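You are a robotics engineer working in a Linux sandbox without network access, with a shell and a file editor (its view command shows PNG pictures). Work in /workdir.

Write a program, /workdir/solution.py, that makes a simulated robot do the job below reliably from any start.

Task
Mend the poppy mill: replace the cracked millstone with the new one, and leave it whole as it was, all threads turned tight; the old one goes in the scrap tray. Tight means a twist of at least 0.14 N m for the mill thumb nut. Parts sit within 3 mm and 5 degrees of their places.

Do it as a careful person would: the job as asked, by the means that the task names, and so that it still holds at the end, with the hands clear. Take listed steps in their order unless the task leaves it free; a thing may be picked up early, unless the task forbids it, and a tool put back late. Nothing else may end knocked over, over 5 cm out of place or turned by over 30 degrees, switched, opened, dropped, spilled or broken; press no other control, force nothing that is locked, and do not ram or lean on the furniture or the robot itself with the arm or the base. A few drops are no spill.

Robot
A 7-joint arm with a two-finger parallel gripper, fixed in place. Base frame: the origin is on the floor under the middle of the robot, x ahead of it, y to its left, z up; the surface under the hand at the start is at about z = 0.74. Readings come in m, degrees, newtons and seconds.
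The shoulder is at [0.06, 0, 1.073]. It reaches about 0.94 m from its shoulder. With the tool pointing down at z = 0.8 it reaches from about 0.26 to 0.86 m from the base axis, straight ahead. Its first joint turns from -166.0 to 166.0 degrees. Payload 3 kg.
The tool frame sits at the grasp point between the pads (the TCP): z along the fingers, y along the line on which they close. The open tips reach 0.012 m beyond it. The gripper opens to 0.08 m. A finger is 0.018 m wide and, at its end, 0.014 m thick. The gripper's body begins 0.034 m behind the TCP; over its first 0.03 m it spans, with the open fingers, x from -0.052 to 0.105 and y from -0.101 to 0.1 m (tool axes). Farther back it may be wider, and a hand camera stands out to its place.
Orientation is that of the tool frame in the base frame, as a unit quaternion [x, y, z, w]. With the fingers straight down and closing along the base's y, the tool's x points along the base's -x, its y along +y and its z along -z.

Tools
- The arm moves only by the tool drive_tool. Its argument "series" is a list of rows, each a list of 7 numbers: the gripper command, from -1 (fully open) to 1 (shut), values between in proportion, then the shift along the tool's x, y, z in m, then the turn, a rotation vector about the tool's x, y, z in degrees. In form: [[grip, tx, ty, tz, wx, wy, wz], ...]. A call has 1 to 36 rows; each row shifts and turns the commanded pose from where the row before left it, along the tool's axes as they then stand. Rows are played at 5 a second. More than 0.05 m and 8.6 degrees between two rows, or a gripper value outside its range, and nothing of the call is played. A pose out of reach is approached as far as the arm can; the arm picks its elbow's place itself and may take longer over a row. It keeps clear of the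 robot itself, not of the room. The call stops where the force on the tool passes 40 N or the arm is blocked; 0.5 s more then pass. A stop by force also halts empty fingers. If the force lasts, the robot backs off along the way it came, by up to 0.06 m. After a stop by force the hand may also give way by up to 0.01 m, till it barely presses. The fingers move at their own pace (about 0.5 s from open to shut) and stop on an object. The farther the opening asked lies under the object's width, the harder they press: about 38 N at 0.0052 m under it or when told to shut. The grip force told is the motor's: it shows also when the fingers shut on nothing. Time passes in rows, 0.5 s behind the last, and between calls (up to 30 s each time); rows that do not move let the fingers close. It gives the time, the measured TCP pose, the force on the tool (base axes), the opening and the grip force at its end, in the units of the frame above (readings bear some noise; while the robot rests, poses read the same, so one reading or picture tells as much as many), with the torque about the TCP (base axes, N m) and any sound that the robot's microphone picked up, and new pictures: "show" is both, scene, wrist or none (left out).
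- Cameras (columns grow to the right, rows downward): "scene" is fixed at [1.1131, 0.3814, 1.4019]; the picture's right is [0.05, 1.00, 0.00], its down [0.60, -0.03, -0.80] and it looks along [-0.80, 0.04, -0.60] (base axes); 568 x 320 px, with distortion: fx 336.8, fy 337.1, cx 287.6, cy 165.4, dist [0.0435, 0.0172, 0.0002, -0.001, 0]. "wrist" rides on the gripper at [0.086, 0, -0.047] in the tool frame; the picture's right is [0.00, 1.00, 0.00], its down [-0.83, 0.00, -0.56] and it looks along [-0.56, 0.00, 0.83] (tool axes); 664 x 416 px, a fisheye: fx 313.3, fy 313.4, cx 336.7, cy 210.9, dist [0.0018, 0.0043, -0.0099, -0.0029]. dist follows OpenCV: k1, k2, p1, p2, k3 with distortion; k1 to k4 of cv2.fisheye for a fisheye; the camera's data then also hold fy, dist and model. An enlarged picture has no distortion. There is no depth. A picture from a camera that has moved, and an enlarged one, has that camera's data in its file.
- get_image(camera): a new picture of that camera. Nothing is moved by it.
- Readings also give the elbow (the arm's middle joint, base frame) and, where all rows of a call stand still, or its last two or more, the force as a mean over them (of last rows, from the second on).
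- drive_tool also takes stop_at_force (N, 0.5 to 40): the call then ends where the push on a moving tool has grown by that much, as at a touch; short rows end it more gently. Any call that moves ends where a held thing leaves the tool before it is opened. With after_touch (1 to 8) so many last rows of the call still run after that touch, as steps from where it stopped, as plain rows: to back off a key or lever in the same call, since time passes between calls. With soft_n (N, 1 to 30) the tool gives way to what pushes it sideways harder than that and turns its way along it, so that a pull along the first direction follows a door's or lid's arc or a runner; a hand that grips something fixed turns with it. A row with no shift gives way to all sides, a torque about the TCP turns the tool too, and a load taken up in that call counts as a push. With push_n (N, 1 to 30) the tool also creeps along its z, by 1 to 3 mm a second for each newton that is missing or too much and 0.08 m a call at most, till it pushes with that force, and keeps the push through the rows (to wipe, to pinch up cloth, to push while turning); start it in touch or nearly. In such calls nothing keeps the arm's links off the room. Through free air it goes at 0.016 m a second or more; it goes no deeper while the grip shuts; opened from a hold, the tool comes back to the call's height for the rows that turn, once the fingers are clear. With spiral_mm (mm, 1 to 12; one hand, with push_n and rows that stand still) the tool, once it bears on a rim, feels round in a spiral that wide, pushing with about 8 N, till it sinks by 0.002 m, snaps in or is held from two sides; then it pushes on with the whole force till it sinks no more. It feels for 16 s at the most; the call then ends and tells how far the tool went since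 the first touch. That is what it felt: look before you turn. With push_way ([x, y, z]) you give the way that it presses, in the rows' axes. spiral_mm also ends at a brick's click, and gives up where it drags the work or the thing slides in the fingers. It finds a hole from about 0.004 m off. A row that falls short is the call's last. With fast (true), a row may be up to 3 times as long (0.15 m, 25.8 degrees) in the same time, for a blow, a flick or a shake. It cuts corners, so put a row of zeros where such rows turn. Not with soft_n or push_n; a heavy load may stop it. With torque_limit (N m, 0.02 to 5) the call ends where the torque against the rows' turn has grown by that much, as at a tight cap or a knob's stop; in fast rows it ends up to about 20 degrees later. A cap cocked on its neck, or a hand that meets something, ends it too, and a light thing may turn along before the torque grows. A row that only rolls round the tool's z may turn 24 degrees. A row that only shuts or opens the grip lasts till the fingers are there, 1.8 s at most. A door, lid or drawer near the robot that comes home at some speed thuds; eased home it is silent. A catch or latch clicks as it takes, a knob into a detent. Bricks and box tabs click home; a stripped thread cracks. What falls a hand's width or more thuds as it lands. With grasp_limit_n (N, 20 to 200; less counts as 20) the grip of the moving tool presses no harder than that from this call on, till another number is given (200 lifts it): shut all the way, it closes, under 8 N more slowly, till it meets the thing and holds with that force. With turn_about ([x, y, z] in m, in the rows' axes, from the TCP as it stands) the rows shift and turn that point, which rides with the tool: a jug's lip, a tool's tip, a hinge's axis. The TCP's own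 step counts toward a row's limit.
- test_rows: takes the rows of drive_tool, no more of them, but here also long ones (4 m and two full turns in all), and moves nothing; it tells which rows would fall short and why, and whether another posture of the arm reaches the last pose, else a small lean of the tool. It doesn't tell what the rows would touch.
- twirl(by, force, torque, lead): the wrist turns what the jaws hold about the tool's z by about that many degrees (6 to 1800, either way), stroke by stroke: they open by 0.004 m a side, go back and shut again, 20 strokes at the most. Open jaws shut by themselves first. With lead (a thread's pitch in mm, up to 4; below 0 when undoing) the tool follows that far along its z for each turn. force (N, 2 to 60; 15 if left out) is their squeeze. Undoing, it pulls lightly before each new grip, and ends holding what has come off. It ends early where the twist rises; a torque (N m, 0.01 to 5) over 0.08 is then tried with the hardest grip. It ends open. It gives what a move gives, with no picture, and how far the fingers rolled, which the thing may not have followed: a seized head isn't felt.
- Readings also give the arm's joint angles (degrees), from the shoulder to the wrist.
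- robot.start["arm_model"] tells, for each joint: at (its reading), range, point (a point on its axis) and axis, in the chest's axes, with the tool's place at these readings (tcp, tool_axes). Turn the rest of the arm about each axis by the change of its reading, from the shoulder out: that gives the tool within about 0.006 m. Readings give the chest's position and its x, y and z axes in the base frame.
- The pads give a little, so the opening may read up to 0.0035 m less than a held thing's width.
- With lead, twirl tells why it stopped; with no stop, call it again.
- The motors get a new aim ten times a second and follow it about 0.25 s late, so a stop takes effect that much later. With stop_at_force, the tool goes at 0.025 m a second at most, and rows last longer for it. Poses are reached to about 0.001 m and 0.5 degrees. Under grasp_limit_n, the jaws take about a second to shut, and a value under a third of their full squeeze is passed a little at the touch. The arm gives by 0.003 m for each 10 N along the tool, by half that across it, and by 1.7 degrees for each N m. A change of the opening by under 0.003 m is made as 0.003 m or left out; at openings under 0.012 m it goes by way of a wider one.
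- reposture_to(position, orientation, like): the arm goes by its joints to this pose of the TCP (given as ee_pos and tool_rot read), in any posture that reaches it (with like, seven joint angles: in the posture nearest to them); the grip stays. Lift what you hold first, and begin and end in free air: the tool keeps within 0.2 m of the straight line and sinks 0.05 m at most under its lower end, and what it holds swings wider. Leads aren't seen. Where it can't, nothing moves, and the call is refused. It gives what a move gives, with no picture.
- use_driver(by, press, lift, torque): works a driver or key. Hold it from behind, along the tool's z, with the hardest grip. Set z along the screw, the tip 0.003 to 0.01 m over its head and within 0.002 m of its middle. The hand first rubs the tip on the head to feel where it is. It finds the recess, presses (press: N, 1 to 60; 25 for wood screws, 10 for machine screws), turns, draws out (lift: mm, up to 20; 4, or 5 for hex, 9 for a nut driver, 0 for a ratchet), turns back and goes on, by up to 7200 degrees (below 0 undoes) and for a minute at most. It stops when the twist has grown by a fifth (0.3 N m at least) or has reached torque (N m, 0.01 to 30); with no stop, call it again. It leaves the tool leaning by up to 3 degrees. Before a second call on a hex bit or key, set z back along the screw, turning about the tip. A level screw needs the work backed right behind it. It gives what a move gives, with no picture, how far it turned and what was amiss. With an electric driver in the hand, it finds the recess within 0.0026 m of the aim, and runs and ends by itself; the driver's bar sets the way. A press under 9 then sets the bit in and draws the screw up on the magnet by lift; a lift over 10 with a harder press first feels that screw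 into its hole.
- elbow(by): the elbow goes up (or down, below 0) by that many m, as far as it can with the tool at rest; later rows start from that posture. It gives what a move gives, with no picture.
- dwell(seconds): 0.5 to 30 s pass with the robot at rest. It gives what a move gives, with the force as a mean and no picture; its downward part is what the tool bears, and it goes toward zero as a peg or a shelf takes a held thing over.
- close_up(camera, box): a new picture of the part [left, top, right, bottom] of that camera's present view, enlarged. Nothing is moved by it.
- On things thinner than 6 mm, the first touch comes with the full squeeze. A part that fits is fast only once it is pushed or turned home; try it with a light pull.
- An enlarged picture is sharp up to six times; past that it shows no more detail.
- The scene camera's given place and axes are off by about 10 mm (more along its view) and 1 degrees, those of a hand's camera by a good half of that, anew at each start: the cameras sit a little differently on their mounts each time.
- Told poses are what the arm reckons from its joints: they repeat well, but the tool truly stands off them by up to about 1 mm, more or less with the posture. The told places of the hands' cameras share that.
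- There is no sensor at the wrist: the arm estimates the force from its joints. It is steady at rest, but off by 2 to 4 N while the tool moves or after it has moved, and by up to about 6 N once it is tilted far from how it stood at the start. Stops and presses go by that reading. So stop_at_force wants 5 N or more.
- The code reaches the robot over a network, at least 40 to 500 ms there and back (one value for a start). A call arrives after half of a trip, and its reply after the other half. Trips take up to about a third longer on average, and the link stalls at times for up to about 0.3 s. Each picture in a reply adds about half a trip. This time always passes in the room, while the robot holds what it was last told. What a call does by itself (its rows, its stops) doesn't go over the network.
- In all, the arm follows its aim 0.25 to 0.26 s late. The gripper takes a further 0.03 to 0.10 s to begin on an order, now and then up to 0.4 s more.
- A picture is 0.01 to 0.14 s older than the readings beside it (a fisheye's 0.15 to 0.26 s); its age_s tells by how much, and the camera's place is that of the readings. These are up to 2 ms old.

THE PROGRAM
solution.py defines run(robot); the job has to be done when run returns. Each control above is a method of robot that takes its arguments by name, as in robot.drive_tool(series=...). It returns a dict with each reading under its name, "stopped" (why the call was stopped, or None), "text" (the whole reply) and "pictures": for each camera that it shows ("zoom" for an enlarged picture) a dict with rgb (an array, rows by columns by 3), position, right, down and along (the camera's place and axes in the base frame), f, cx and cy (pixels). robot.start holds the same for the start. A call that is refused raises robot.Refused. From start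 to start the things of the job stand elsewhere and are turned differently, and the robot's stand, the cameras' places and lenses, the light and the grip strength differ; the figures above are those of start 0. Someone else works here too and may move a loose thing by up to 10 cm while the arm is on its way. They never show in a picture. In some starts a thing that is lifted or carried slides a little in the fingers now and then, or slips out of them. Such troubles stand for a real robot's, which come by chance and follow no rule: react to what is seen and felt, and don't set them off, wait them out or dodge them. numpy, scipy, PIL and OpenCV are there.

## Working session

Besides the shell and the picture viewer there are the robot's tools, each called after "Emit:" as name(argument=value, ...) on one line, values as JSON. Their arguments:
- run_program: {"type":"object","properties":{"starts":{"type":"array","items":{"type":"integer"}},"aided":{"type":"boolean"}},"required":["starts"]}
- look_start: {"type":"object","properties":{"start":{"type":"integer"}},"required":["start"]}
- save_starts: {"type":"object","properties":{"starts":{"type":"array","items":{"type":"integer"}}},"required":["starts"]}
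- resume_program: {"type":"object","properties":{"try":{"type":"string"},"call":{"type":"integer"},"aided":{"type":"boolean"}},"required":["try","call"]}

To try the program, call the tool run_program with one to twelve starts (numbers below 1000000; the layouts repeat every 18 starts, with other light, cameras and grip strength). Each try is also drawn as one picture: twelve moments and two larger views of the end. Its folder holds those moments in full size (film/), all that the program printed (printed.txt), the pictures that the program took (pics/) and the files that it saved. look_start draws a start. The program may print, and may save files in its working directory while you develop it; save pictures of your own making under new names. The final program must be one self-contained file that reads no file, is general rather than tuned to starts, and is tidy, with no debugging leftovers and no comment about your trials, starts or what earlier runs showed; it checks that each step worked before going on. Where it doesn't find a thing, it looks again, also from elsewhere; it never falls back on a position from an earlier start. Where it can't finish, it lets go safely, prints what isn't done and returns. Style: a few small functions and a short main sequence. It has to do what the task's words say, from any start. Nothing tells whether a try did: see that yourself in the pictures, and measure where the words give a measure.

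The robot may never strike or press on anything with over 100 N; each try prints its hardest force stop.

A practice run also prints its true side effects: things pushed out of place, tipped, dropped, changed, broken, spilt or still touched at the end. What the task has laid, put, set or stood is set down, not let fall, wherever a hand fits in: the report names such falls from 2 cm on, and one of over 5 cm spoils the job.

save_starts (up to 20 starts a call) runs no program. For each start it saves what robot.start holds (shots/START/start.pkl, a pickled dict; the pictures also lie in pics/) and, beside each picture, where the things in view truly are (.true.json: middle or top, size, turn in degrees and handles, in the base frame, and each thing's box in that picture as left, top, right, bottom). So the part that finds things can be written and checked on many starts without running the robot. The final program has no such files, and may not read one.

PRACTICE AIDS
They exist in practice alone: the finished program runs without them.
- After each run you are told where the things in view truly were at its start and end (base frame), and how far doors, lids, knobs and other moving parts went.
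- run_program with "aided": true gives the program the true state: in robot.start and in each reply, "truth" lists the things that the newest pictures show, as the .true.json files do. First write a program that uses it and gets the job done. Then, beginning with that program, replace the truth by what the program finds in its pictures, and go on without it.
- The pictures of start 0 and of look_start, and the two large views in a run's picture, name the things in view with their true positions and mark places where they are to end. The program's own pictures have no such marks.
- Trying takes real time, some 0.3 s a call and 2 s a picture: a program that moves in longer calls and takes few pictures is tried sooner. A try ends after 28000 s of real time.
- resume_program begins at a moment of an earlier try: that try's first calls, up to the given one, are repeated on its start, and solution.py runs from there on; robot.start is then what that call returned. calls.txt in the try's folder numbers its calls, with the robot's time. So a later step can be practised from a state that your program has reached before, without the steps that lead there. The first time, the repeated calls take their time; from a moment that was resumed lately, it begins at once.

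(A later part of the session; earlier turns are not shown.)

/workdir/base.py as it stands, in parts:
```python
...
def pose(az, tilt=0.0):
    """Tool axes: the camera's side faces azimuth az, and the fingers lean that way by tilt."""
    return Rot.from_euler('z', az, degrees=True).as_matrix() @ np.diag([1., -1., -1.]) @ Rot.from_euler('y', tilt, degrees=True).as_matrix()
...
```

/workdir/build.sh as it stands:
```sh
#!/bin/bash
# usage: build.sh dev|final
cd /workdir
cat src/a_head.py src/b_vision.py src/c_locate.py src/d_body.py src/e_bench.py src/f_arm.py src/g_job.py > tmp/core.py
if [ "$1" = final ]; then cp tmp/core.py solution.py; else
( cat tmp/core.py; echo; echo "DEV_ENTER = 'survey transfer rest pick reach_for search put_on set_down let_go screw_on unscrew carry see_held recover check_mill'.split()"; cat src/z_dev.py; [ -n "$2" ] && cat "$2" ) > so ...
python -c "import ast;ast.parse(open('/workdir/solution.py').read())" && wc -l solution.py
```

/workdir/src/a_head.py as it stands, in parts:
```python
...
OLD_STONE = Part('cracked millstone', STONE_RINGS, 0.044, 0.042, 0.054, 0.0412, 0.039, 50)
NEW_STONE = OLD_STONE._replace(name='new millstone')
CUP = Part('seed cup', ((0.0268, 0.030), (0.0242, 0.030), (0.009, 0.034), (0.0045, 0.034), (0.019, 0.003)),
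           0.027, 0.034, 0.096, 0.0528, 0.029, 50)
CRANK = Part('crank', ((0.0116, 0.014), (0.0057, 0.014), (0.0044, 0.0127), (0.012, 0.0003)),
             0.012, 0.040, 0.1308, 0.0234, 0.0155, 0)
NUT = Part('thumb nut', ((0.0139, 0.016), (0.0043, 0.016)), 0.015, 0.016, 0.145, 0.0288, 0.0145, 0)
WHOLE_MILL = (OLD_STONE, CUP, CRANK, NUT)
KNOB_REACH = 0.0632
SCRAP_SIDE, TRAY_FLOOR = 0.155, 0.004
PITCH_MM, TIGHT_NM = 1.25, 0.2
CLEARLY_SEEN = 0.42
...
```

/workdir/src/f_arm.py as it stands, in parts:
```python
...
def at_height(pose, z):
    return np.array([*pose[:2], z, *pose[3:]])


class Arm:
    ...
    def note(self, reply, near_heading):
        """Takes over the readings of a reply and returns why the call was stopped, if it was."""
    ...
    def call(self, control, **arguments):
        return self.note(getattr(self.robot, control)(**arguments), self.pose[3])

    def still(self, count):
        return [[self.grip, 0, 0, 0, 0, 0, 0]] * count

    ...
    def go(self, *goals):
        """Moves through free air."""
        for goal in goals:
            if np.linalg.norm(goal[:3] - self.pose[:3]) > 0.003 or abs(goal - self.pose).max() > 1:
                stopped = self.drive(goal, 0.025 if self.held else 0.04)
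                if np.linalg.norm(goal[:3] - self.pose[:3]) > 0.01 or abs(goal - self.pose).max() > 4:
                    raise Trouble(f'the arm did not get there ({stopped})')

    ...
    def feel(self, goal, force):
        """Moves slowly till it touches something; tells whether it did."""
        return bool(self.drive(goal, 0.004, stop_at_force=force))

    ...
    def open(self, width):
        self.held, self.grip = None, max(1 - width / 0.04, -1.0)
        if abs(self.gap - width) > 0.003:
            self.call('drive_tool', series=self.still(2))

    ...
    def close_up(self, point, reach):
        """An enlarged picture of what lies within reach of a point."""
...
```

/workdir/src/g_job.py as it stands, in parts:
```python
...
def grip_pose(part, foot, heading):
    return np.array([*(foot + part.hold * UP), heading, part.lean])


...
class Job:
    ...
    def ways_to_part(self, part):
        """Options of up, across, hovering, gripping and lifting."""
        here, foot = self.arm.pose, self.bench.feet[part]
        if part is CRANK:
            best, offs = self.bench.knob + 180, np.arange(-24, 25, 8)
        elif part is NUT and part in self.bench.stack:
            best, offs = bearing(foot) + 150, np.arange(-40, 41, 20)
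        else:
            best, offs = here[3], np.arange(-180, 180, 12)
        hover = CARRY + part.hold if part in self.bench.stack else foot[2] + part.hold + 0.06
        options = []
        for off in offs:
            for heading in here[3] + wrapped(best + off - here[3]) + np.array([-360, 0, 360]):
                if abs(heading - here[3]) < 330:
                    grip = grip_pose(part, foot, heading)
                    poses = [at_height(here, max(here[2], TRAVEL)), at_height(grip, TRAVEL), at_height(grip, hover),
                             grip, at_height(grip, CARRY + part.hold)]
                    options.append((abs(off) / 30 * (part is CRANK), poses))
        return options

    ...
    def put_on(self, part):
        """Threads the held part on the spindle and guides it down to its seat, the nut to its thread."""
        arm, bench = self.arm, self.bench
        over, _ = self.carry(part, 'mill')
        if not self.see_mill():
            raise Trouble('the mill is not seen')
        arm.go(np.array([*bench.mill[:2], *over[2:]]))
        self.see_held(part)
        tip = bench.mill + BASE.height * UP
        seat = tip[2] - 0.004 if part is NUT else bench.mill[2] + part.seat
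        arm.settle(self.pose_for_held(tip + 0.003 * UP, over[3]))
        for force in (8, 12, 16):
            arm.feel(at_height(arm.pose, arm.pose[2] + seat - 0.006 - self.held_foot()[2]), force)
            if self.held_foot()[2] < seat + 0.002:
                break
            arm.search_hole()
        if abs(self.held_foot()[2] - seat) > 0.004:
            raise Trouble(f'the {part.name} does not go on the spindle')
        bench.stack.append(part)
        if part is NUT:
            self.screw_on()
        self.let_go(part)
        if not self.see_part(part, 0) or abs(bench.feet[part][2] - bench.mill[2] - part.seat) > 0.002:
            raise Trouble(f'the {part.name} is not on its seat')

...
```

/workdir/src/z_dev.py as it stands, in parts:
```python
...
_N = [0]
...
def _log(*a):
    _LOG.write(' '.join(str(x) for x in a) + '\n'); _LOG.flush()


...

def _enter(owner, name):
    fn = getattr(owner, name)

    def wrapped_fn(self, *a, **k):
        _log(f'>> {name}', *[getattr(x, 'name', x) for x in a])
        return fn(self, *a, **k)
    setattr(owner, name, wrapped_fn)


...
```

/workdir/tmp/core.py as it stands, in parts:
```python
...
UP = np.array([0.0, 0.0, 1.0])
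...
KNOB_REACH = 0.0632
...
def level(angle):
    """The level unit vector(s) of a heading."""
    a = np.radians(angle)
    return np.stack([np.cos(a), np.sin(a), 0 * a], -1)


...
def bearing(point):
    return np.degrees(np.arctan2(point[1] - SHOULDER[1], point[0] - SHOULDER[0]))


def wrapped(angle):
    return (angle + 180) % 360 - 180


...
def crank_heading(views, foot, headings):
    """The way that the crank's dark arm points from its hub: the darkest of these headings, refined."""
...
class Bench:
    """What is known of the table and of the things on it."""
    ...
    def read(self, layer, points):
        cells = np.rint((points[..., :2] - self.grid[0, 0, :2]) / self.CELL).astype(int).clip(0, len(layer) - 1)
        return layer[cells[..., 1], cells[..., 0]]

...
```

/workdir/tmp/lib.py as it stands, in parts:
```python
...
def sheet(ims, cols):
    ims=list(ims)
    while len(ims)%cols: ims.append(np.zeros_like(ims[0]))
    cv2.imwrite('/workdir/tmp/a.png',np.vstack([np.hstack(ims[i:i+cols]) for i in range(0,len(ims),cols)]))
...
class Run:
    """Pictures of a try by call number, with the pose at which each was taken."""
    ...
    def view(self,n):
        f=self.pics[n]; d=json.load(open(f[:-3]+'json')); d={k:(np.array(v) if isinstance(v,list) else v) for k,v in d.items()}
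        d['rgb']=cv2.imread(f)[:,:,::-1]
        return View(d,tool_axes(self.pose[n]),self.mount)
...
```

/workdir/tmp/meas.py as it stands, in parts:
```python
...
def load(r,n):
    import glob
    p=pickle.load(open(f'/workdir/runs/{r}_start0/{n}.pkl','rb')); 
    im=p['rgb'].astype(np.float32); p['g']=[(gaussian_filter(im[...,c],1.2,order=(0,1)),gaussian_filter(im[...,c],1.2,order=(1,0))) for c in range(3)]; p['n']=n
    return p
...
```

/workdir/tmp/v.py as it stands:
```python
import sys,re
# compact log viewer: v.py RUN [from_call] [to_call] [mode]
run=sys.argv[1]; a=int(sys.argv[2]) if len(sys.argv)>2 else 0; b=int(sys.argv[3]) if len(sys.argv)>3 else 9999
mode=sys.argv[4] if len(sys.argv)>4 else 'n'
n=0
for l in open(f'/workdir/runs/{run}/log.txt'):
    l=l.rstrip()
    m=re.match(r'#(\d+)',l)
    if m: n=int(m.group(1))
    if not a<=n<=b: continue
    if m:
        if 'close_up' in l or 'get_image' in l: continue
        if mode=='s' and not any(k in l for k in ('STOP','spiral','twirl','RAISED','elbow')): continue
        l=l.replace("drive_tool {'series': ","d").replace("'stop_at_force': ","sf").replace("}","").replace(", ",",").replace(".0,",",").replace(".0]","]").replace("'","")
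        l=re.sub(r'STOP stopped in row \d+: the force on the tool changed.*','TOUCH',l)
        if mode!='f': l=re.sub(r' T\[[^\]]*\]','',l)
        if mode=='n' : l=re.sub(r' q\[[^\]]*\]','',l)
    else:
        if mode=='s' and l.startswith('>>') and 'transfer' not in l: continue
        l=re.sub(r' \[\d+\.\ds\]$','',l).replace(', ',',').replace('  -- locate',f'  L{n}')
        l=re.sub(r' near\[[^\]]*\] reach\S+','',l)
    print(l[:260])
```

```bash
cd /workdir
python - <<'EOF'
p='src/g_job.py'; s=open(p).read()
s=s.replace("best, offs = self.bench.knob + 180, np.arange(-24, 25, 8)","best, offs = self.bench.knob + 180, (-HUB_FLATS, HUB_FLATS)")
s=s.replace("options.append((abs(off) / 30 * (part is CRANK), poses))","options.append((0, poses))")
s=s.replace("seat = tip[2] - 0.004 if part is NUT else bench.mill[2] + part.seat","seat = bench.mill[2] + part.seat + THREAD * (part is NUT)")
open(p,'w').write(s)
p='src/a_head.py'; s=open(p).read()
s=s.replace("KNOB_REACH = 0.0632\n","KNOB_REACH, HUB_FLATS = 0.0632, 22.5\n")
s=s.replace("PITCH_MM, TIGHT_NM = 1.25, 0.2","THREAD, PITCH_MM, TIGHT_NM = 0.008, 1.25, 0.2")
s=s.replace("0.1308, 0.0234,","0.1308, 0.0228,")
open(p,'w').write(s)
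p='src/z_dev.py'; s=open(p).read()
s=s.replace("""        _log(f'>> {name}', *[getattr(x, 'name', x) for x in a])
""","""        _log(f'>> {name}', *[getattr(x, 'name', x) for x in a])
        if name == 'transfer':
            _dump(self, f'state_{_N[0]}.pkl')
""")
s=s.replace("def _enter(owner, name):","""def _dump(job, name):
    names = {p: p.name for p in (OLD_STONE, NEW_STONE, CUP, CRANK, NUT)}
    b = dict(job.bench.__dict__)
    b['stack'] = [names[p] for p in b['stack']]
    b['feet'] = {names[p]: v for p, v in b['feet'].items()}
    st = job.arm.robot.start
    start = {k: v for k, v in st.items() if k != 'pictures'}
    start['pictures'] = {'wrist': st['pictures']['wrist']}
    _pk.dump(dict(bench=b, start=start, mount=job.arm.mount, grip=job.arm.grip, heading=job.arm.pose[3],
                  job={k: v for k, v in job.__dict__.items() if k not in ('arm', 'bench')}), open(name, 'wb'))


def _load(robot, name):
    d = _pk.load(open(name, 'rb'))
    parts = {p.name: p for p in (OLD_STONE, NEW_STONE, CUP, CRANK, NUT)}
    now, robot.start = robot.start, d['start']
    job = Job(robot)
    job.__dict__.update(d['job'])
    job.bench = Bench.__new__(Bench)
    job.bench.__dict__.update(d['bench'])
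    job.bench.stack = [parts[p] for p in job.bench.stack]
    job.bench.feet = {parts[p]: v for p, v in job.bench.feet.items()}
    job.arm.mount[:], job.arm.grip = d['mount'], d['grip']
    job.arm.note(robot.dwell(seconds=0.5), d['heading'])
    return job


def _enter(owner, name):""")
open(p,'w').write(s)
EOF
./build.sh dev
```

```text
1067 solution.py
```

Emit:
run_program(starts=[6,7,8,9], aided=true)

```text
start 6: the program ran to its end; ended at 543 s after 215 calls; force stops 0; side effects: none; picture: runs/011_start6/film.png
truly, at the start (base frame, m): poppy mill middle [0.206, 0.507, 0.82], turned 10.0 degrees; new millstone middle [-0.015, 0.537, 0.765], turned 19.0 degrees; brass seed cup middle [0.206, 0.507, 0.853], turned 10.0 degrees; mill crank middle [0.234, 0.523, 0.889], turned 30.0 degrees; mill thumb nut middle [0.206, 0.507, 0.893], turned 10.0 degrees; cracked millstone middle [0.206, 0.507, 0.815], turned 10.0 degrees; scrap top [0.494, 0.502, 0.744], turned -21.0 degrees; small wooden tray middle [-0.015, 0.537, 0.746], turned 19.0 degrees
truly, at the end (base frame, m): poppy mill middle [0.206, 0.507, 0.82], turned 10.0 degrees; new millstone middle [0.206, 0.507, 0.815], turned 16.0 degrees; brass seed cup middle [0.207, 0.507, 0.853], turned -35.0 degrees; mill crank middle [-0.054, 0.418, 0.752], turned -11.0 degrees; mill thumb nut middle [0.345, 0.388, 0.748], turned -31.0 degrees; cracked millstone middle [0.49, 0.503, 0.765], turned 4.0 degrees; scrap top [0.494, 0.502, 0.744], turned -21.0 degrees
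truly, parts that move: sliding patio door slides from 0 (shut) to 950 (open) mm: 950 at the start, 950 to 950 on the way, 950 at the end
EXC <run_path>.Trouble: the arm of the crank is not seen

start 7: the program ran to its end; ended at 286 s after 76 calls; force stops 0; side effects: none; picture: runs/011_start7/film.png
truly, at the start (base frame, m): poppy mill middle [0.637, 0.268, 0.82], turned -45.0 degrees; new millstone middle [0.484, 0.548, 0.765], turned -81.0 degrees; brass seed cup middle [0.637, 0.268, 0.853], turned -45.0 degrees; mill crank middle [0.666, 0.254, 0.889], turned -25.0 degrees; mill thumb nut middle [0.637, 0.268, 0.893], turned -45.0 degrees; cracked millstone middle [0.637, 0.268, 0.815], turned -45.0 degrees; scrap top [0.83, 0.095, 0.744], turned -55.0 degrees
truly, at the end (base frame, m): poppy mill middle [0.637, 0.268, 0.82], turned -45.0 degrees; new millstone middle [0.484, 0.548, 0.765], turned -81.0 degrees; brass seed cup middle [0.637, 0.268, 0.853], turned -45.0 degrees; mill crank middle [0.666, 0.254, 0.888], turned -25.0 degrees; mill thumb nut middle [0.637, 0.268, 0.9], turned 51.0 degrees; cracked millstone middle [0.637, 0.268, 0.815], turned -45.0 degrees; scrap top [0.83, 0.095, 0.744], turned -55.0 degrees; scrap tray middle [0.83, 0.095, 0.751], turned -55.0 degrees; poppy mill leaflet middle [0.928, 0.448, 0.873], turned -43.0 degrees; small wooden tray middle [0.484, 0.548, 0.746], turned -81.0 degrees
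EXC <run_path>.Trouble: the thumb nut is not in its place

start 8: the program ran to its end; ended at 804 s after 239 calls; force stops 0; side effects: none; picture: runs/011_start8/film.png
truly, at the start (base frame, m): poppy mill middle [0.353, 0.493, 0.82], turned -39.0 degrees; new millstone middle [0.009, 0.449, 0.765], turned -11.0 degrees; brass seed cup middle [0.353, 0.493, 0.853], turned -39.0 degrees; mill crank middle [0.384, 0.482, 0.889], turned -19.0 degrees; mill thumb nut middle [0.353, 0.493, 0.893], turned -39.0 degrees; cracked millstone middle [0.353, 0.493, 0.815], turned -39.0 degrees; scrap top [0.579, 0.489, 0.744], turned 21.0 degrees; scrap tray middle [0.579, 0.489, 0.751], turned 21.0 degrees
truly, at the end (base frame, m): poppy mill middle [0.353, 0.493, 0.82], turned -40.0 degrees; new millstone middle [0.353, 0.493, 0.815], turned -12.0 degrees; brass seed cup middle [0.353, 0.493, 0.853], turned -160.0 degrees; mill crank middle [0.382, 0.479, 0.889], turned -27.0 degrees; mill thumb nut middle [0.353, 0.493, 0.893], turned 38.0 degrees; cracked millstone middle [0.577, 0.484, 0.765], turned -40.0 degrees; scrap top [0.579, 0.489, 0.744], turned 21.0 degrees; scrap tray middle [0.579, 0.489, 0.751], turned 21.0 degrees; poppy mill leaflet middle [0.147, 0.774, 0.873], turned 14.0 degrees; small wooden tray middle [0.009, 0.449, 0.746], turned -11.0 degrees

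start 9: the program ran to its end; ended at 462 s after 136 calls; force stops 0; side effects: qn cracked is still touched; picture: runs/011_start9/film.png
truly, at the start (base frame, m): poppy mill middle [0.278, 0.545, 0.82], turned -44.0 degrees; new millstone middle [-0.015, 0.707, 0.765], turned -61.0 degrees; brass seed cup middle [0.278, 0.545, 0.853], turned -44.0 degrees; mill crank middle [0.307, 0.532, 0.889], turned -24.0 degrees; mill thumb nut middle [0.278, 0.545, 0.893], turned -44.0 degrees; cracked millstone middle [0.278, 0.545, 0.815], turned -44.0 degrees; scrap top [0.502, 0.372, 0.744], turned -70.0 degrees; poppy mill leaflet middle [0.377, 0.739, 0.873], turned -49.0 degrees
truly, at the end (base frame, m): poppy mill middle [0.278, 0.545, 0.82], turned -44.0 degrees; new millstone middle [-0.015, 0.707, 0.765], turned -61.0 degrees; brass seed cup middle [0.159, 0.4, 0.757], turned 36.0 degrees; mill crank middle [0.069, 0.524, 0.76], turned 116.0 degrees; mill thumb nut middle [0.303, 0.345, 0.748], turned -96.0 degrees; cracked millstone middle [0.531, 0.388, 0.941], turned -43.0 degrees; scrap top [0.502, 0.372, 0.744], turned -70.0 degrees; scrap tray middle [0.502, 0.372, 0.751], turned -70.0 degrees; poppy mill leaflet middle [0.377, 0.739, 0.873], turned -49.0 degrees
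EXC <run_path>.Trouble: the cracked millstone is not in its place
```

```bash
cd /workdir && cat > tmp/tr.sh <<'EOF'
#!/bin/bash
# troubles with context
for r in "$@"; do echo "== $r"; awk '/^#/{match($0,/^#[0-9]+/); n=substr($0,2,RLENGTH-1)} /^>> transfer/{t=$0} /TROUBLE|RAISED|Error/{print n, t, $0}' /workdir/runs/$r/log.txt | cut -c1-170; done
EOF
chmod +x tmp/tr.sh; tmp/tr.sh 011_start{6,7,8,9}; python tmp/v.py 011_start8 222 240 f | cut -c1-330; grep -A1 "twirl {'by': 900" runs/011_start8/log.txt | cut -c1-900 | tail -2
```

```text
== 011_start6
196 >> transfer crank mill   !! TROUBLE ('the crank slipped out of the fingers',)
215 >> transfer crank mill   !! TROUBLE ('the arm of the crank is not seen',)
== 011_start7
48 >> transfer thumb nut table   !! TROUBLE ('the thumb nut slipped out of the fingers',)
73 >> transfer thumb nut table   !! TROUBLE ('the arm has no free way there',)
75 >> transfer thumb nut table   !! TROUBLE ('the arm has no free way there',)
76 >> transfer thumb nut table   !! TROUBLE ('the thumb nut is not in its place',)
== 011_start8
54 >> transfer crank table   !! TROUBLE ('the arm has no free way there',)
== 011_start9
129 >> transfer cracked millstone scrap   !! TROUBLE ('the scrap tray is not seen',)
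132 >> transfer cracked millstone scrap   !! TROUBLE ('the scrap tray is not seen',)
135 >> transfer cracked millstone scrap   !! TROUBLE ('the scrap tray is not seen',)
136 >> transfer cracked millstone scrap   !! TROUBLE ('the cracked millstone is not in its place',)
#222 t626.4 d10 p[0.1671,0.418,0.9362] h-129.1 l0.1 gap0.0291 F[-1.2,1.2,-2.5] T[-0.03,-0.15,0.06] q[51,-8,26,149,5,38,21]
>> put_on thumb nut
>> carry thumb nut mill
#223 t631.2 d20 p[0.3531,0.4923,0.9353] h10.4 l-0.1 gap0.0291 F[-1.1,-0.3,-2.8] T[0.02,-0.15,0.01] q[40,15,19,121,-7,44,-127]
  L224 n10 r0.0688 -> [0.3524,0.4931,0.7402] ax[0.0,0.1] share 0.71
>> see_held thumb nut
  L225 n2 r0.0139 -> [0.353,0.4923,0.9206] ax[-0.1,0.3] share 0.97
#226 t634.2 d4 p[0.3522,0.493,0.919] h11.4 l-0.2 gap0.0291 F[-0.5,0.8,-1.5] T[-0.06,-0.17,0.11] q[40,17,19,122,-8,43,-127]
#227 t635.6 d3 p[0.3523,0.4932,0.9199] h10.9 l-0.2 gap0.0291 F[-1,0.3,-1.7] T[-0.02,-0.06,0.06] q[40,17,19,122,-8,43,-126]
#228 t637.4 d7,sf8 p[0.3532,0.4934,0.9072] h10.9 l-0.0 gap0.0291 F[-1.5,1.6,-0.4] T[-0.06,-0.18,0.06] q[41,18,19,121,-9,42,-125] TOUCH
>> screw_on
#229 t692.5 twirl {by: 900,force: 20,lead: 1.25,torque: 0.2 p[0.353,0.4932,0.9038] h-169.7 l-0.0 gap0.0451 F[-0.5,1.3,-1.1] T[-0.09,0.03,-0.03] q[78,19,-18,122,8,42,44]
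   TEXT mean force: [-0.83,1.2,-1.47] | finger_force: 0.1 | fingers rolled: 900.0 | strokes: 6
#230 t693.5 elbow {by: 0.2 p[0.353,0.4932,0.9039] h-169.7 l-0.0 gap0.0451 F[-0.5,1.1,-1.3] T[-0.07,0.01,-0.03] q[78,19,-18,122,8,42,44]
#231 t758.8 twirl {by: 900,force: 20,lead: 1.25,torque: 0.2 p[0.3522,0.4935,0.9003] h-170.2 l-0.1 gap0.045 F[0.1,0.1,-1.1] T[-0.04,0.08,-0.05] q[78,19,-19,121,8,42,44]
   TEXT mean force: [-0.04,-0.09,-1.18] | finger_force: 0.0 | fingers rolled: 900.0 | strokes: 7
#232 t759.9 elbow {by: 0.2 p[0.3523,0.4935,0.9003] h-170.2 l-0.1 gap0.045 F[0,0,-1.1] T[-0.03,0.08,-0.06] q[78,19,-19,121,8,42,44]
#233 t795.0 twirl {by: 900,force: 20,lead: 1.25,torque: 0.2 p[0.3526,0.4932,0.8991] h-96.6 l1.4 gap0.0448 F[-0.3,0.6,-2.9] T[-0.01,-0.01,-0.16] q[59,18,1,121,-2,42,-22] STOP the twist at the wrist rose to the torque asked for
   TEXT mean force: [-0.26,0.52,-2.85] | finger_force: 0.0 | fingers rolled: 340.0 | strokes: 4 | stopped: the twist at the wrist rose to the torque asked for
>> let_go thumb nut
#234 t796.3 d2 p[0.3526,0.4932,0.8991] h-96.6 l1.4 gap0.0509 F[-0.2,0.5,-2.8] T[-0.01,-0.03,-0.16] q[59,18,1,121,-2,42,-22]
#235 t799.5 d12,sf15 p[0.352,0.4935,0.9357] h-96.6 l1.4 gap0.0509 F[-1.1,0.1,-0.7] T[-0.03,-0.01,-0.1] q[58,15,1,120,-2,46,-22]
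  L236 n10 r0.0688 -> [0.3524,0.4929,0.7407] ax[0.0,0.1] share 0.65
  L237 n2 r0.0139 -> [0.3524,0.4927,0.8855] ax[0.1,0.1] share 0.96
>> rest
#238 t802.5 d3 p[0.3523,0.4933,0.9704] h-96.8 l1.5 gap0.0509 F[-0.2,-0.1,-1.3] T[0.16,0,0] q[58,12,2,119,-1,51,-23]
#239 t804.1 d4 p[0.3528,0.4927,1.0196] h-96.8 l0.1 gap0.0509 F[-1.7,0.7,-2.1] T[-0.04,-0.2,-0.01] q[57,7,2,117,-0,56,-24]
END
#233 t795.0 twirl {'by': 900, 'force': 20, 'lead': 1.25, 'torque': 0.2} p[0.3526, 0.4932, 0.8991] h-96.6 l1.4 gap0.0448 F[-0.3, 0.6, -2.9] T[-0.01, -0.01, -0.16] q[59.0, 18.0, 1.0, 121.0, -2.0, 42.0, -22.0] STOP the twist at the wrist rose to the torque asked for
   TEXT mean force: [-0.26, 0.52, -2.85] | finger_force: 0.0 | fingers rolled: 340.0 | strokes: 4 | stopped: the twist at the wrist rose to the torque asked for 
```

```bash
cd /workdir && python tmp/v.py 011_start6 190 215 n | grep -v "share 0.[01]" | grep -v "truth.*\(poppy\|scrap\|stone\|wooden\|cup\|nut\)" | cut -c1-200; echo; python tmp/v.py 011_start7 45 76 n | grep -v "share 0.[01]" | grep -v "truth.*\(poppy\|scrap\|stone\|wooden\|cup\|crank\)"| cut -c1-200 | grep -v "^ \+File\|^    \|Traceback"; grep -h "crank_heading" runs/011_start8/log.txt | tr '\n' ' '; python tmp/v.py 011_start8 50 60 f | cut -c1-200
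```

```text
#190 t519.6 d6 p[-0.0697,0.3924,0.8159] h-166.8 l-0.0 gap0.0443 F[-1.5,-2,0.4]
  L191 n4 r0.012 -> [-0.069,0.3917,0.7401] ax[0.0,0.0] share 0.85
  -- crank_heading -9.429555129435544
#193 t521.6 d3 p[-0.0692,0.3916,0.8161] h-166.8 l0.0 gap0.0443 F[-0.7,-1.2,-0.7]
#194 t525.8 d18,sf10 p[-0.0688,0.3918,0.7552] h-166.8 l0.0 gap0.0443 F[-0.4,-0.2,2.1]
#195 t527.0 d2 p[-0.0688,0.3918,0.7552] h-166.8 l0.1 gap0.0219 F[-0.2,-0.4,3.1]
#196 t528.3 d10 p[-0.069,0.3912,0.854] h-166.8 l0.0 gap0.0 F[-1.1,-1.1,-1.3] STOP stopped in row 5: the held thing left the tool; the commanded pose is now the measured one
  !! TROUBLE ('the crank slipped out of the fingers',)
     truth {'name': 'mill crank','centre': [-0.054,0.418,0.752],'yaw': -11.0,'tilt': 88,'foot_top_z': [0.737,0.766]}
     truth {'name': 'mill crank','centre': [-0.054,0.418,0.752],'yaw': -11.0,'tilt': 87,'foot_top_z': [0.737,0.767]}
#199 t529.9 d2 p[-0.0692,0.3915,0.8541] h-166.8 l0.0 gap0.0799 F[-1.4,-1.1,-1.4]
>> search crank
>> rest
#200 t531.6 d5 p[-0.0689,0.3909,0.9699] h-166.8 l0.0 gap0.0799 F[-1.4,-1.4,-0.4]
#201 t534.2 d10 p[0.2066,0.5074,1.0209] h-166.8 l0.0 gap0.0799 F[-0.9,-1.5,0.5]
#202 t535.0 elbow {by: 0.2 p[0.2064,0.5073,1.0209] h-166.8 l0.0 gap0.0799 F[-0.9,-1.6,0.4]
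  L205 n4 r0.012 -> [0.2363,0.5159,0.7393] ax[0.0,0.0] share 0.20
#209 t540.1 d10 p[0.3095,0.2957,1.2186] h-129.9 l14.8 gap0.0799 F[0.2,-0.6,0.5]
  L212 n4 r0.012 -> [0.3444,0.3876,0.7432] ax[0.0,0.0] share 0.26
  L213 n4 r0.012 -> [0.1935,0.8228,0.7426] ax[0.0,0.0] share 0.37
  L214 n4 r0.012 -> [0.1887,0.5784,0.7435] ax[-0.0,0.0] share 0.49
  !! TROUBLE ('the arm of the crank is not seen',)
  !! crank_heading raised Trouble: the arm of the crank is not seen
Traceback (most recent call last):
  File "solution.py",line 907,in transfer
    self.pick(part,goal)
    ~~~~~~~~~^^^^^^^^^^^^
  File "solution.py",line 1031,in wrapped_fn
    return fn(self,*a,**k)
  File "solution.py",line 806,in pick
    arm.go(up)
    ~~~~~~^^^^
  File "solution.py",line 528,in go
    stopped = self.drive(goal,0.025 if self.held else 0.04)
  File "solution.py",line 514,in drive
    self.check_hold()
    ~~~~~~~~~~~~~~~^^
  File "solution.py",line 522,in check_hold
    raise Slipped(part,self.pose[:3])
<run_path>.Slipped: the crank slipped out of the fingers

During handling of the above exception,another exception occurred:

Traceback (most recent call last):
  File "solution.py",line 1063,in run
    _run(_ROBOT[0])
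    ~~~~^^^^^^^^^^^
  File "solution.py",line 926,in run
    job.transfer(part,goal)
    ~~~~~~~~~~~~^^^^^^^^^^^^
  File "solution.py",line 1031,in wrapped_fn
    return fn(self,*a,**k)
  File "solution.py",line 912,in transfer
    self.search(part)
    ~~~~~~~~~~~^^^^^^
  File "solution.py",line 1031,in wrapped_fn
    return fn(self,*a,**k)
  File "solution.py",line 685,in search
    if not self.see_part(part,0.3) and not any(self.see_part(part,0.7) for _ in self.lookouts(self.bench.mill)):
                                            ~~~^^^^^^^^^^^^^^^^^^^^^^^^^^^^^^^^^^^^^^^^^^^^^^^^^^^^^^^^^^^^^^^^^^
  File "solution.py",line 685,in <genexpr>
    if not self.see_part(part,0.3) and not any(self.see_part(part,0.7) for _ in self.lookouts(self.bench.mill)):
                                                ~~~~~~~~~~~~~^^^^^^^^^^^
  File "solution.py",line 675,in see_part
    bench.knob = crank_heading([arm.close_up(foot + 0.02 * UP,0.085)],foot,headings)
                 ~~~~~~~~~~~~~^^^^^^^^^^^^^^^^^^^^^^^^^^^^^^^^^^^^^^^^^^^^^^^^^^^^^^^^^
  File "solution.py",line 983,in wrapped_fn
    out = fn(*a,**k)
  File "solution.py",line 280,in crank_heading
    raise Trouble('the arm of the crank is not seen')
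<run_path>.Trouble: the arm of the crank is not seen

END

#45 t205.1 elbow {by: 0.2 p[0.6371,0.2678,0.9066] h65.9 l0.6 gap0.0448 F[0.8,-0.6,0]
#46 t250.3 twirl {by: -900,force: 20,lead: -1.25 p[0.6375,0.2681,0.9128] h66.3 l0.7 gap0.0289 F[1,-2.2,-3.7] STOP it has come off its thread and is still held
   TEXT finger_force: 16.6 | fingers rolled: -540.0 | strokes: 4 | stopped: it has come off its thread and is still held
#47 t251.4 d2 p[0.6375,0.2681,0.9126] h66.3 l0.7 gap0.0285 F[1,-2.1,-3.8]
#48 t253.0 d8,sf20 p[0.6374,0.2674,0.9334] h66.4 l0.3 gap0.0 F[0.9,-0.9,-3.3] STOP stopped in row 6: the held thing left the tool; the commanded pose is now the measured one
  !! TROUBLE ('the thumb nut slipped out of the fingers',)
#51 t255.1 d2 p[0.6374,0.2676,0.9333] h66.4 l0.3 gap0.0799 F[0.8,-0.6,-3.5]
>> search thumb nut
>> rest
#52 t256.5 d3 p[0.6375,0.2671,0.9701] h66.4 l0.3 gap0.0799 F[1.1,0.3,-1.4]
#53 t258.2 d5 p[0.604,0.2537,1.0197] h46.5 l-0.1 gap0.0799 F[1.3,-1.2,-1.5]
#54 t259.5 elbow {by: 0.2 p[0.604,0.2539,1.0198] h46.7 l0.0 gap0.0799 F[0.5,-0.4,-0.9]
  L57 n2 r0.0139 -> [0.7269,0.172,0.7456] ax[-0.0,0.0] share 0.36
  L58 n2 r0.0139 -> [0.3971,0.2389,0.7423] ax[0.0,-0.0] share 0.23
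#61 t268.5 d25 p[0.3865,0.3751,1.2201] h-131.3 l14.9 gap0.0799 F[0.5,-1.6,-1]
  L64 n2 r0.0139 -> [0.8288,0.5319,0.7422] ax[0.0,0.0] share 0.36
  L67 n2 r0.0139 -> [1.0747,0.3186,0.7409] ax[0.0,0.0] share 0.40
#68 t275.6 d13 p[0.5553,0.0079,1.2193] h-179.1 l15.1 gap0.0799 F[-0.1,-0.6,-1.2]
  L71 n2 r0.0139 -> [0.8943,0.6156,0.7431] ax[0.0,-0.0] share 0.81
>> rest
#72 t280.4 d10 p[0.6042,0.2528,1.0201] h-179.0 l0.0 gap0.0799 F[0.9,-0.2,-1.3]
#73 t281.4 elbow {by: 0.2 p[0.6042,0.2526,1.0201] h-179.0 l0.0 gap0.0799 F[0.9,-0.1,-1.3]
>> pick thumb nut table
>> reach_for thumb nut table
  !! TROUBLE ('the arm has no free way there',)
#74 t282.9 d3,sf20 p[0.6042,0.2526,1.0201] h-179.0 l0.0 gap0.0799 F[0.9,-0.1,-1.2]
>> rest
#75 t283.9 elbow {by: 0.2 p[0.6042,0.2526,1.0201] h-179.0 l0.0 gap0.0799 F[0.8,0,-1.2]
>> pick thumb nut table
>> reach_for thumb nut table
  !! TROUBLE ('the arm has no free way there',)
#76 t285.4 d3,sf20 p[0.6042,0.2526,1.0201] h-179.0 l0.0 gap0.0799 F[0.8,0,-1.2]
  !! TROUBLE ('the thumb nut is not in its place',)
<run_path>.Trouble: the thumb nut is not in its place

END
  -- crank_heading 340.5514623956664 [0.4s]   -- crank_heading 341.12114098571914 [0.2s]   -- crank_heading 460.24614721541 [0.2s]   -- crank_heading 460.279767227987 [0.2s]   -- crank_heading 339.79508580894327 [0.2s] #50 t260.8 d3 p[0.1678,0.4186,0.8105] h-60.5 l-0.4 gap0.0286 F[0.2,0.5,-2.1] T[-0.02,0.17,-0.02] q[22,21,46,147,-41,22,-14]
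#51 t264.8 d19,sf6 p[0.1683,0.4187,0.7554] h-61.0 l-0.5 gap0.0286 F[0.9,0.7,-0.2] T[-0.02,0.16,0.05] q[34,30,32,143,-55,18,-4] TOUCH
>> let_go thumb nut
#52 t266.2 d2 p[0.1671,0.4192,0.7554] h-61.0 l-0.5 gap0.0507 F[1,0.2,-0.3] T[-0.09,0.21,0.09] q[34,30,32,143,-55,18,-3]
#53 t270.4 d17,sf15 p[0.168,0.4184,0.8152] h-61.0 l-0.4 gap0.0507 F[-0.3,0.8,-2.5] T[-0.02,0.14,-0.13] q[22,20,47,148,-39,23,-15]
  L54 n2 r0.0139 -> [0.1682,0.4183,0.7407] ax[-0.0,0.0] share 0.89
>> transfer crank table
>> rest
  !! TROUBLE ('the arm has no free way there',)
#55 t278.4 d33,sf20 p[0.1673,0.4183,0.9363] h-61.0 l-0.4 gap0.0507 F[0,0.5,-2.2] T[0.05,0.02,-0.14] q[13,-15,64,149,22,40,-60]
>> rest
#56 t279.9 d3 p[0.1676,0.4184,0.9699] h-61.0 l0.0 gap0.0507 F[1.2,-0.4,-0.4] T[-0.04,0.27,-0.18] q[17,-21,59,147,25,47,-62]
#57 t282.3 d8 p[0.3527,0.4937,1.0201] h-60.9 l-0.3 gap0.0507 F[0.3,0.2,-1.1] T[0.09,0.18,0] q[2,14,60,117,-14,57,-50]
#58 t283.8 elbow {by: 0.2 p[0.3521,0.4939,1.0196] h-60.9 l-0.3 gap0.0507 F[0.7,0.7,-0.7] T[-0.09,0.12,-0.01] q[24,9,37,117,-6,56,-55]
>> pick crank table
>> reach_for crank table
#59 t285.5 d2 p[0.3522,0.4937,1.0195] h-60.9 l-0.3 gap0.0446 F[0.6,0.7,-0.9] T[-0.09,0.11,-0.02] q[24,9,37,117,-6,56,-55]
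#60 t289.7 d17 p[0.3523,0.4931,0.9706] h-176.9 l0.0 gap0.0446 F[0,1.2,-0.5] T[-0.2,0.01,-0.07] q[35,12,25,120,-7,49,61]
```

```bash
cd /workdir && cat > tmp/t26.py <<'EOF'
exec(open('/workdir/tmp/lib.py').read())
R=Run('011_start6'); a=[cv2.imread(R.pics[n]) for n in sorted(R.pics) if n>=197 and 'zoom' not in R.pics[n]]
R=Run('011_start9'); a+= [cv2.imread(R.pics[129])]
print([n for n in sorted(Run('011_start6').pics) if n>=197])
ims=[cv2.resize(i,(664,416)) for i in a]
R=Run('011_start6'); z=cv2.imread(R.pics[max(R.pics)]); c=np.zeros((416,664,3),np.uint8); c[:,:416]=cv2.resize(z,(416,416)); ims.append(c)
sheet(ims,2)
EOF
python tmp/t26.py
```

```text
[197, 198, 203, 204, 205, 206, 207, 208, 210, 211, 212, 213, 214, 215]
```

View /workdir/tmp/a.png

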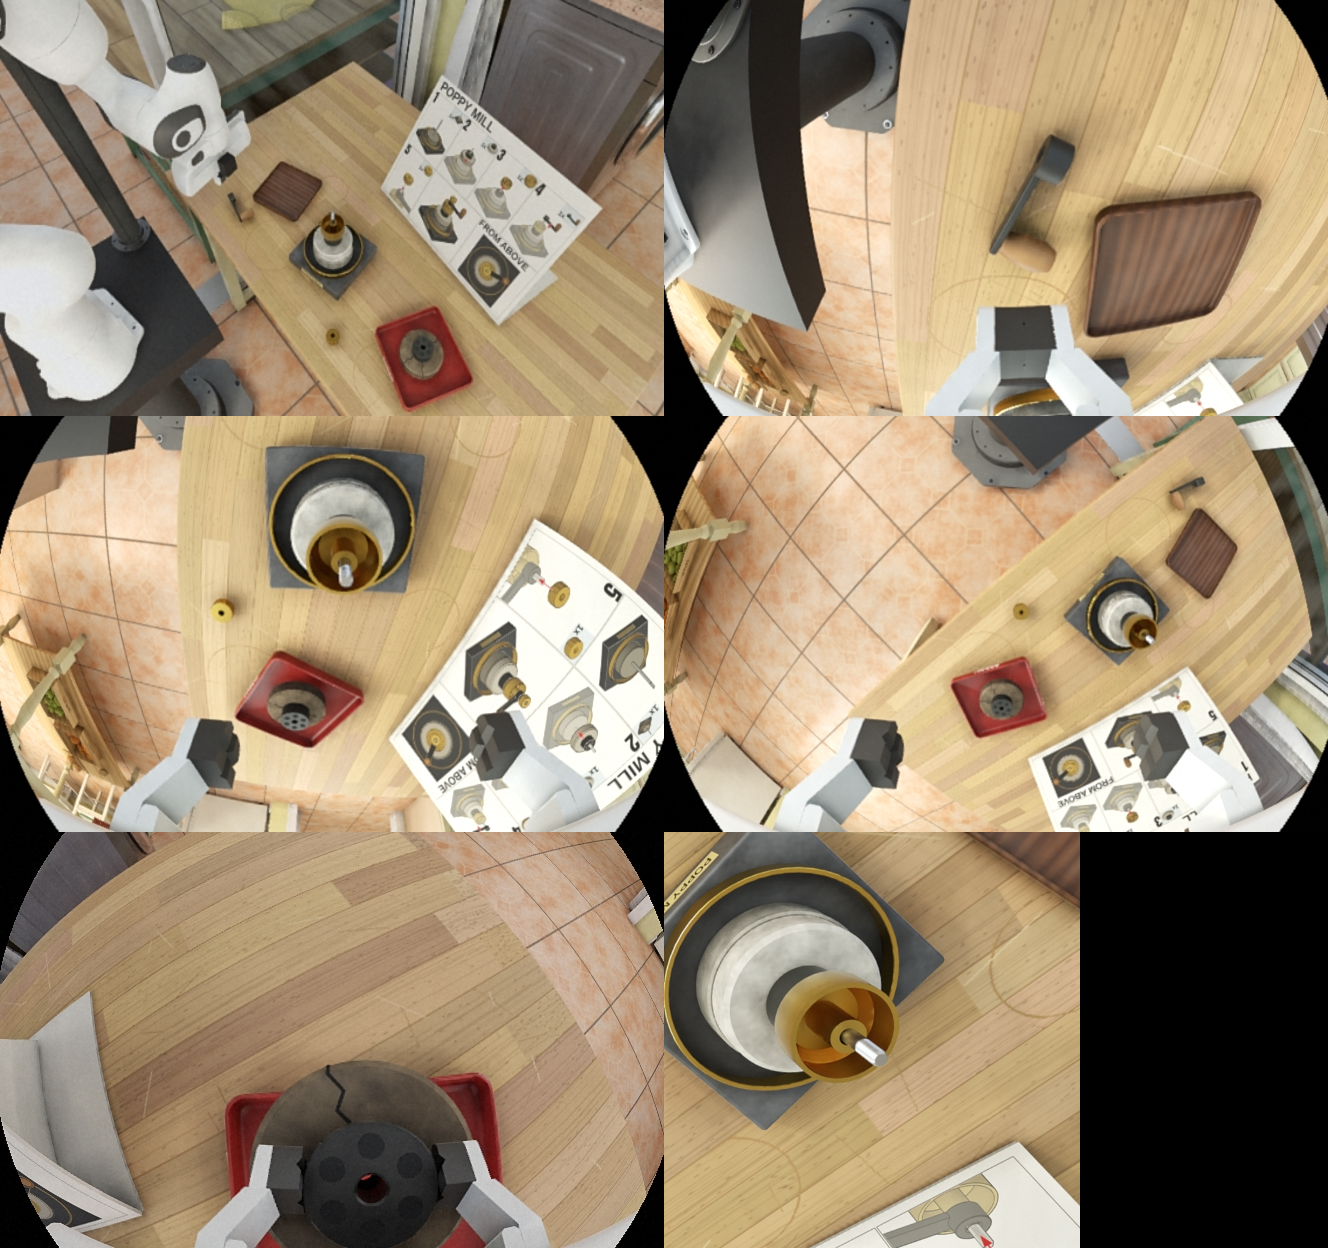

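```bash
cd /workdir
ls runs/011_start8/*.pkl; cat > tmp/x1.py <<'EOF'


def _truth(robot, tag):
    r = robot.get_image(camera='wrist')
    _log(tag, [(t['name'], t['yaw'], t.get('tilt'), t.get('centre')) for t in r['truth'] if 'crank' in t['name'] or 'nut' in t['name'] or t['name'] == 'poppy mill'])


def _run(robot):
    job = _load(robot, STATE)
    arm, bench = job.arm, job.bench
    bench.stack.append(NUT); bench.feet[NUT] = bench.mill + NUT.seat * UP
    _truth(robot, 'T0')
    foot = bench.feet[CRANK]
    knob = crank_heading([arm.close_up(foot + 0.02 * UP, 0.085)], foot, bench.knob + np.arange(-20, 21, 2.0))
    def at(k, z):
        return np.array([*(bench.mill + KNOB_REACH * level(k))[:2], z, arm.pose[3] + wrapped(k + 180 - arm.pose[3]), 0])
    arm.open(0.04)
    arm.go(at(knob, 0.97), at(knob, 0.94))
    robot.get_image(camera='wrist')
    arm.feel(at(knob, 0.903), 10)
    arm.grip = 1.0
    arm.call('drive_tool', series=arm.still(2))
    _truth(robot, 'T1')
    for k in np.linspace(knob, job.knob_home, 4)[1:]:
        arm.feel(at(k, 0.903), 15)
    _truth(robot, 'T2')
    arm.open(0.04)
    arm.feel(at_height(arm.pose, 0.95), 15)
    _truth(robot, 'T3')
    g = grip_pose(NUT, bench.feet[NUT], arm.pose[3] + wrapped(bearing(bench.mill) + 290 - arm.pose[3]))
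    arm.open(0.05)
    arm.go(at_height(g, 0.96)); arm.feel(g, 10)
    for tq in (0.2, 0.2, 0.25):
        arm.call('twirl', by=90, force=20, lead=PITCH_MM, torque=tq)
        _truth(robot, 'T4')
EOF
S=$(ls runs/011_start8/state_2*.pkl | sort | tail -1); echo "STATE='/workdir/$S'" >> tmp/x1.py; ./build.sh dev tmp/x1.py
```

```text
runs/011_start8/state_111.pkl
runs/011_start8/state_135.pkl
runs/011_start8/state_156.pkl
runs/011_start8/state_186.pkl
runs/011_start8/state_207.pkl
runs/011_start8/state_27.pkl
runs/011_start8/state_54.pkl
runs/011_start8/state_84.pkl
1103 solution.py
```

Emit:
resume_program(try="011_start8", call=239, aided=true)

```text
start 8: the program ran to its end; ended at 835 s after 19 calls; force stops 0; side effects: none; picture: runs/012_start8/film.png
truly, at the start (base frame, m): poppy mill middle [0.353, 0.493, 0.82], turned -39.0 degrees; new millstone middle [0.009, 0.449, 0.765], turned -11.0 degrees; brass seed cup middle [0.353, 0.493, 0.853], turned -39.0 degrees; mill crank middle [0.384, 0.482, 0.889], turned -19.0 degrees; mill thumb nut middle [0.353, 0.493, 0.893], turned -39.0 degrees; cracked millstone middle [0.353, 0.493, 0.815], turned -39.0 degrees; scrap top [0.579, 0.489, 0.744], turned 21.0 degrees; scrap tray middle [0.579, 0.489, 0.751], turned 21.0 degrees
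truly, at the end (base frame, m): poppy mill middle [0.353, 0.493, 0.82], turned -40.0 degrees; new millstone middle [0.353, 0.493, 0.815], turned -12.0 degrees; brass seed cup middle [0.353, 0.493, 0.853], turned -159.0 degrees; mill crank middle [0.383, 0.482, 0.889], turned -20.0 degrees; mill thumb nut middle [0.353, 0.493, 0.893], turned 38.0 degrees; cracked millstone middle [0.577, 0.484, 0.765], turned -40.0 degrees; scrap top [0.579, 0.489, 0.744], turned 21.0 degrees; scrap tray middle [0.579, 0.489, 0.751], turned 21.0 degrees; poppy mill leaflet middle [0.147, 0.774, 0.873], turned 14.0 degrees; small wooden tray middle [0.009, 0.449, 0.746], turned -11.0 degrees
EXC <run_path>.Trouble: the arm did not get there ()
```

```bash
cd /workdir; python tmp/v.py 012_start8 0 99 f | grep -v "^ \+File\|^    \|Traceback" | cut -c1-260; grep -A3 "T[0-4]" runs/012_start8/log.txt | grep -c . ; grep "^T" runs/012_start8/log.txt | head -1 | cut -c1-300
```

```text
#1 t805.4 dwell {seconds: 0.5 p[0.3529,0.4929,1.0197] h-96.8 l0.1 gap0.0509 F[-1.6,0.7,-2] T[-0.04,-0.19,-0.03] q[57,7,2,117,-0,56,-24]
T0 [('poppy mill',-40.0,0,[0.353,0.493,0.82]),('mill crank',-27.0,2,[0.382,0.479,0.889]),('mill thumb nut',38.0,0,[0.353,0.493,0.893])]
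  -- crank_heading 333.11348465624144
#4 t807.8 d2 p[0.3529,0.4929,1.0197] h-96.8 l0.1 gap0.0398 F[-1.7,0.6,-2.1] T[-0.05,-0.2,-0.01] q[57,7,2,117,-0,56,-24]
#5 t811.7 d16 p[0.4093,0.4651,0.9704] h153.2 l-0.1 gap0.0398 F[-0.3,1.4,-0.8] T[-0.17,0.04,-0.04] q[59,12,-6,118,2,49,79]
#6 t813.1 d3 p[0.409,0.4642,0.9403] h153.2 l-0.2 gap0.0398 F[0.6,0.8,-0.6] T[-0.09,0.15,0.02] q[62,15,-9,119,3,46,78]
#8 t816.7 d12,sf10 p[0.4085,0.464,0.9034] h153.2 l0.4 gap0.0398 F[1,-1.5,-1.5] T[0.12,0.04,0.08] q[61,19,-8,121,5,41,77]
#9 t818.1 d2 p[0.4084,0.4638,0.9035] h153.3 l0.2 gap0.0206 F[0.8,-2,-1.2] T[0.11,0.07,0.1] q[61,19,-8,121,5,41,77]
T1 [('poppy mill',-40.0,0,[0.353,0.493,0.82]),('mill crank',-28.0,2,[0.381,0.478,0.889]),('mill thumb nut',38.0,0,[0.353,0.493,0.893])]
#11 t819.8 d3,sf15 p[0.4101,0.4668,0.9033] h155.5 l-0.1 gap0.0206 F[-1.2,-1.7,1.4] T[-0.12,0.15,0.16] q[61,19,-8,120,4,42,75]
#12 t821.2 d3,sf15 p[0.4111,0.4695,0.9033] h158.4 l-0.1 gap0.0206 F[-2.7,-3.9,1.1] T[-0.05,0,0.33] q[60,20,-8,119,4,41,72]
#13 t822.6 d3,sf15 p[0.412,0.4716,0.9034] h160.3 l-0.2 gap0.0206 F[-2.9,-4.7,1.2] T[-0.04,-0.11,0.24] q[60,20,-7,119,4,41,71]
T2 [('poppy mill',-40.0,0,[0.353,0.493,0.82]),('mill crank',-20.0,3,[0.383,0.482,0.889]),('mill thumb nut',38.0,0,[0.353,0.493,0.893])]
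#15 t824.8 d2 p[0.4121,0.4717,0.9034] h160.4 l-0.2 gap0.0397 F[-1.5,-0.9,-2.7] T[0.06,-0.26,0] q[60,20,-7,119,3,41,71]
#16 t828.4 d14,sf15 p[0.4125,0.4721,0.9489] h160.1 l0.2 gap0.0397 F[-1.1,0,-2.1] T[0.05,-0.08,-0.01] q[60,15,-7,118,3,47,71]
T3 [('poppy mill',-40.0,0,[0.353,0.493,0.82]),('mill crank',-20.0,3,[0.383,0.482,0.889]),('mill thumb nut',38.0,0,[0.353,0.493,0.893])]
#18 t830.1 d2 p[0.4125,0.4721,0.9488] h160.1 l0.2 gap0.0498 F[-1,-0.2,-2.1] T[0.08,-0.07,-0.01] q[60,15,-7,118,3,47,71]
#19 t834.4 d24 p[0.3826,0.4836,0.9533] h73.3 l-0.1 gap0.0498 F[0.8,-0.5,-0.3] T[0.1,0.14,-0.04] q[124,94,-103,112,89,104,119]
  !! TROUBLE ('the arm did not get there ()',)
<run_path>.Trouble: the arm did not get there ()

END
18
T0 [('poppy mill', -40.0, 0, [0.353, 0.493, 0.82]), ('mill crank', -27.0, 2, [0.382, 0.479, 0.889]), ('mill thumb nut', 38.0, 0, [0.353, 0.493, 0.893])]
```

```bash
cd /workdir && cat > tmp/x1.py <<'EOF'


def _truth(robot, tag):
    r = robot.get_image(camera='scene')
    _log(tag, [(t['name'], t['yaw'], t.get('tilt'), t.get('foot_top_z')) for t in r['truth'] if 'crank' in t['name'] or 'nut' in t['name'] or t['name'] == 'poppy mill'])


def _run(robot):
    job = _load(robot, STATE)
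    arm, bench = job.arm, job.bench
    bench.stack.append(NUT); bench.feet[NUT] = bench.mill + NUT.seat * UP
    g = grip_pose(NUT, bench.feet[NUT], arm.pose[3])
    arm.open(0.05)
    arm.go(at_height(g, 0.96)); arm.feel(g, 10)
    _truth(robot, 'T0')
    for tq in (0.14, 0.2, 0.2, 0.25, 0.3, 0.35, 0.4, 0.5, 0.6, 0.8, 1.0):
        arm.call('twirl', by=90, force=20, lead=PITCH_MM, torque=tq)
        _truth(robot, f'T{tq}')
STATE='/workdir/runs/011_start8/state_207.pkl'
EOF
./build.sh dev tmp/x1.py
```

```text
1086 solution.py
```

Emit:
resume_program(try="011_start8", call=239, aided=true)

```text
start 8: the program ran to its end; ended at 981 s after 26 calls; force stops 0; side effects: none; picture: runs/013_start8/film.png
truly, at the start (base frame, m): poppy mill middle [0.353, 0.493, 0.82], turned -39.0 degrees; new millstone middle [0.009, 0.449, 0.765], turned -11.0 degrees; brass seed cup middle [0.353, 0.493, 0.853], turned -39.0 degrees; mill crank middle [0.384, 0.482, 0.889], turned -19.0 degrees; mill thumb nut middle [0.353, 0.493, 0.893], turned -39.0 degrees; cracked millstone middle [0.353, 0.493, 0.815], turned -39.0 degrees; scrap top [0.579, 0.489, 0.744], turned 21.0 degrees; scrap tray middle [0.579, 0.489, 0.751], turned 21.0 degrees
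truly, at the end (base frame, m): poppy mill middle [0.353, 0.493, 0.82], turned -40.0 degrees; new millstone middle [0.353, 0.493, 0.815], turned -12.0 degrees; brass seed cup middle [0.353, 0.493, 0.853], turned -160.0 degrees; mill crank middle [0.382, 0.478, 0.889], turned -28.0 degrees; mill thumb nut middle [0.353, 0.493, 0.893], turned 33.0 degrees; cracked millstone middle [0.577, 0.484, 0.765], turned -40.0 degrees; scrap top [0.579, 0.489, 0.744], turned 21.0 degrees; scrap tray middle [0.579, 0.489, 0.751], turned 21.0 degrees; poppy mill leaflet middle [0.147, 0.774, 0.873], turned 14.0 degrees; small wooden tray middle [0.009, 0.449, 0.746], turned -11.0 degrees
```

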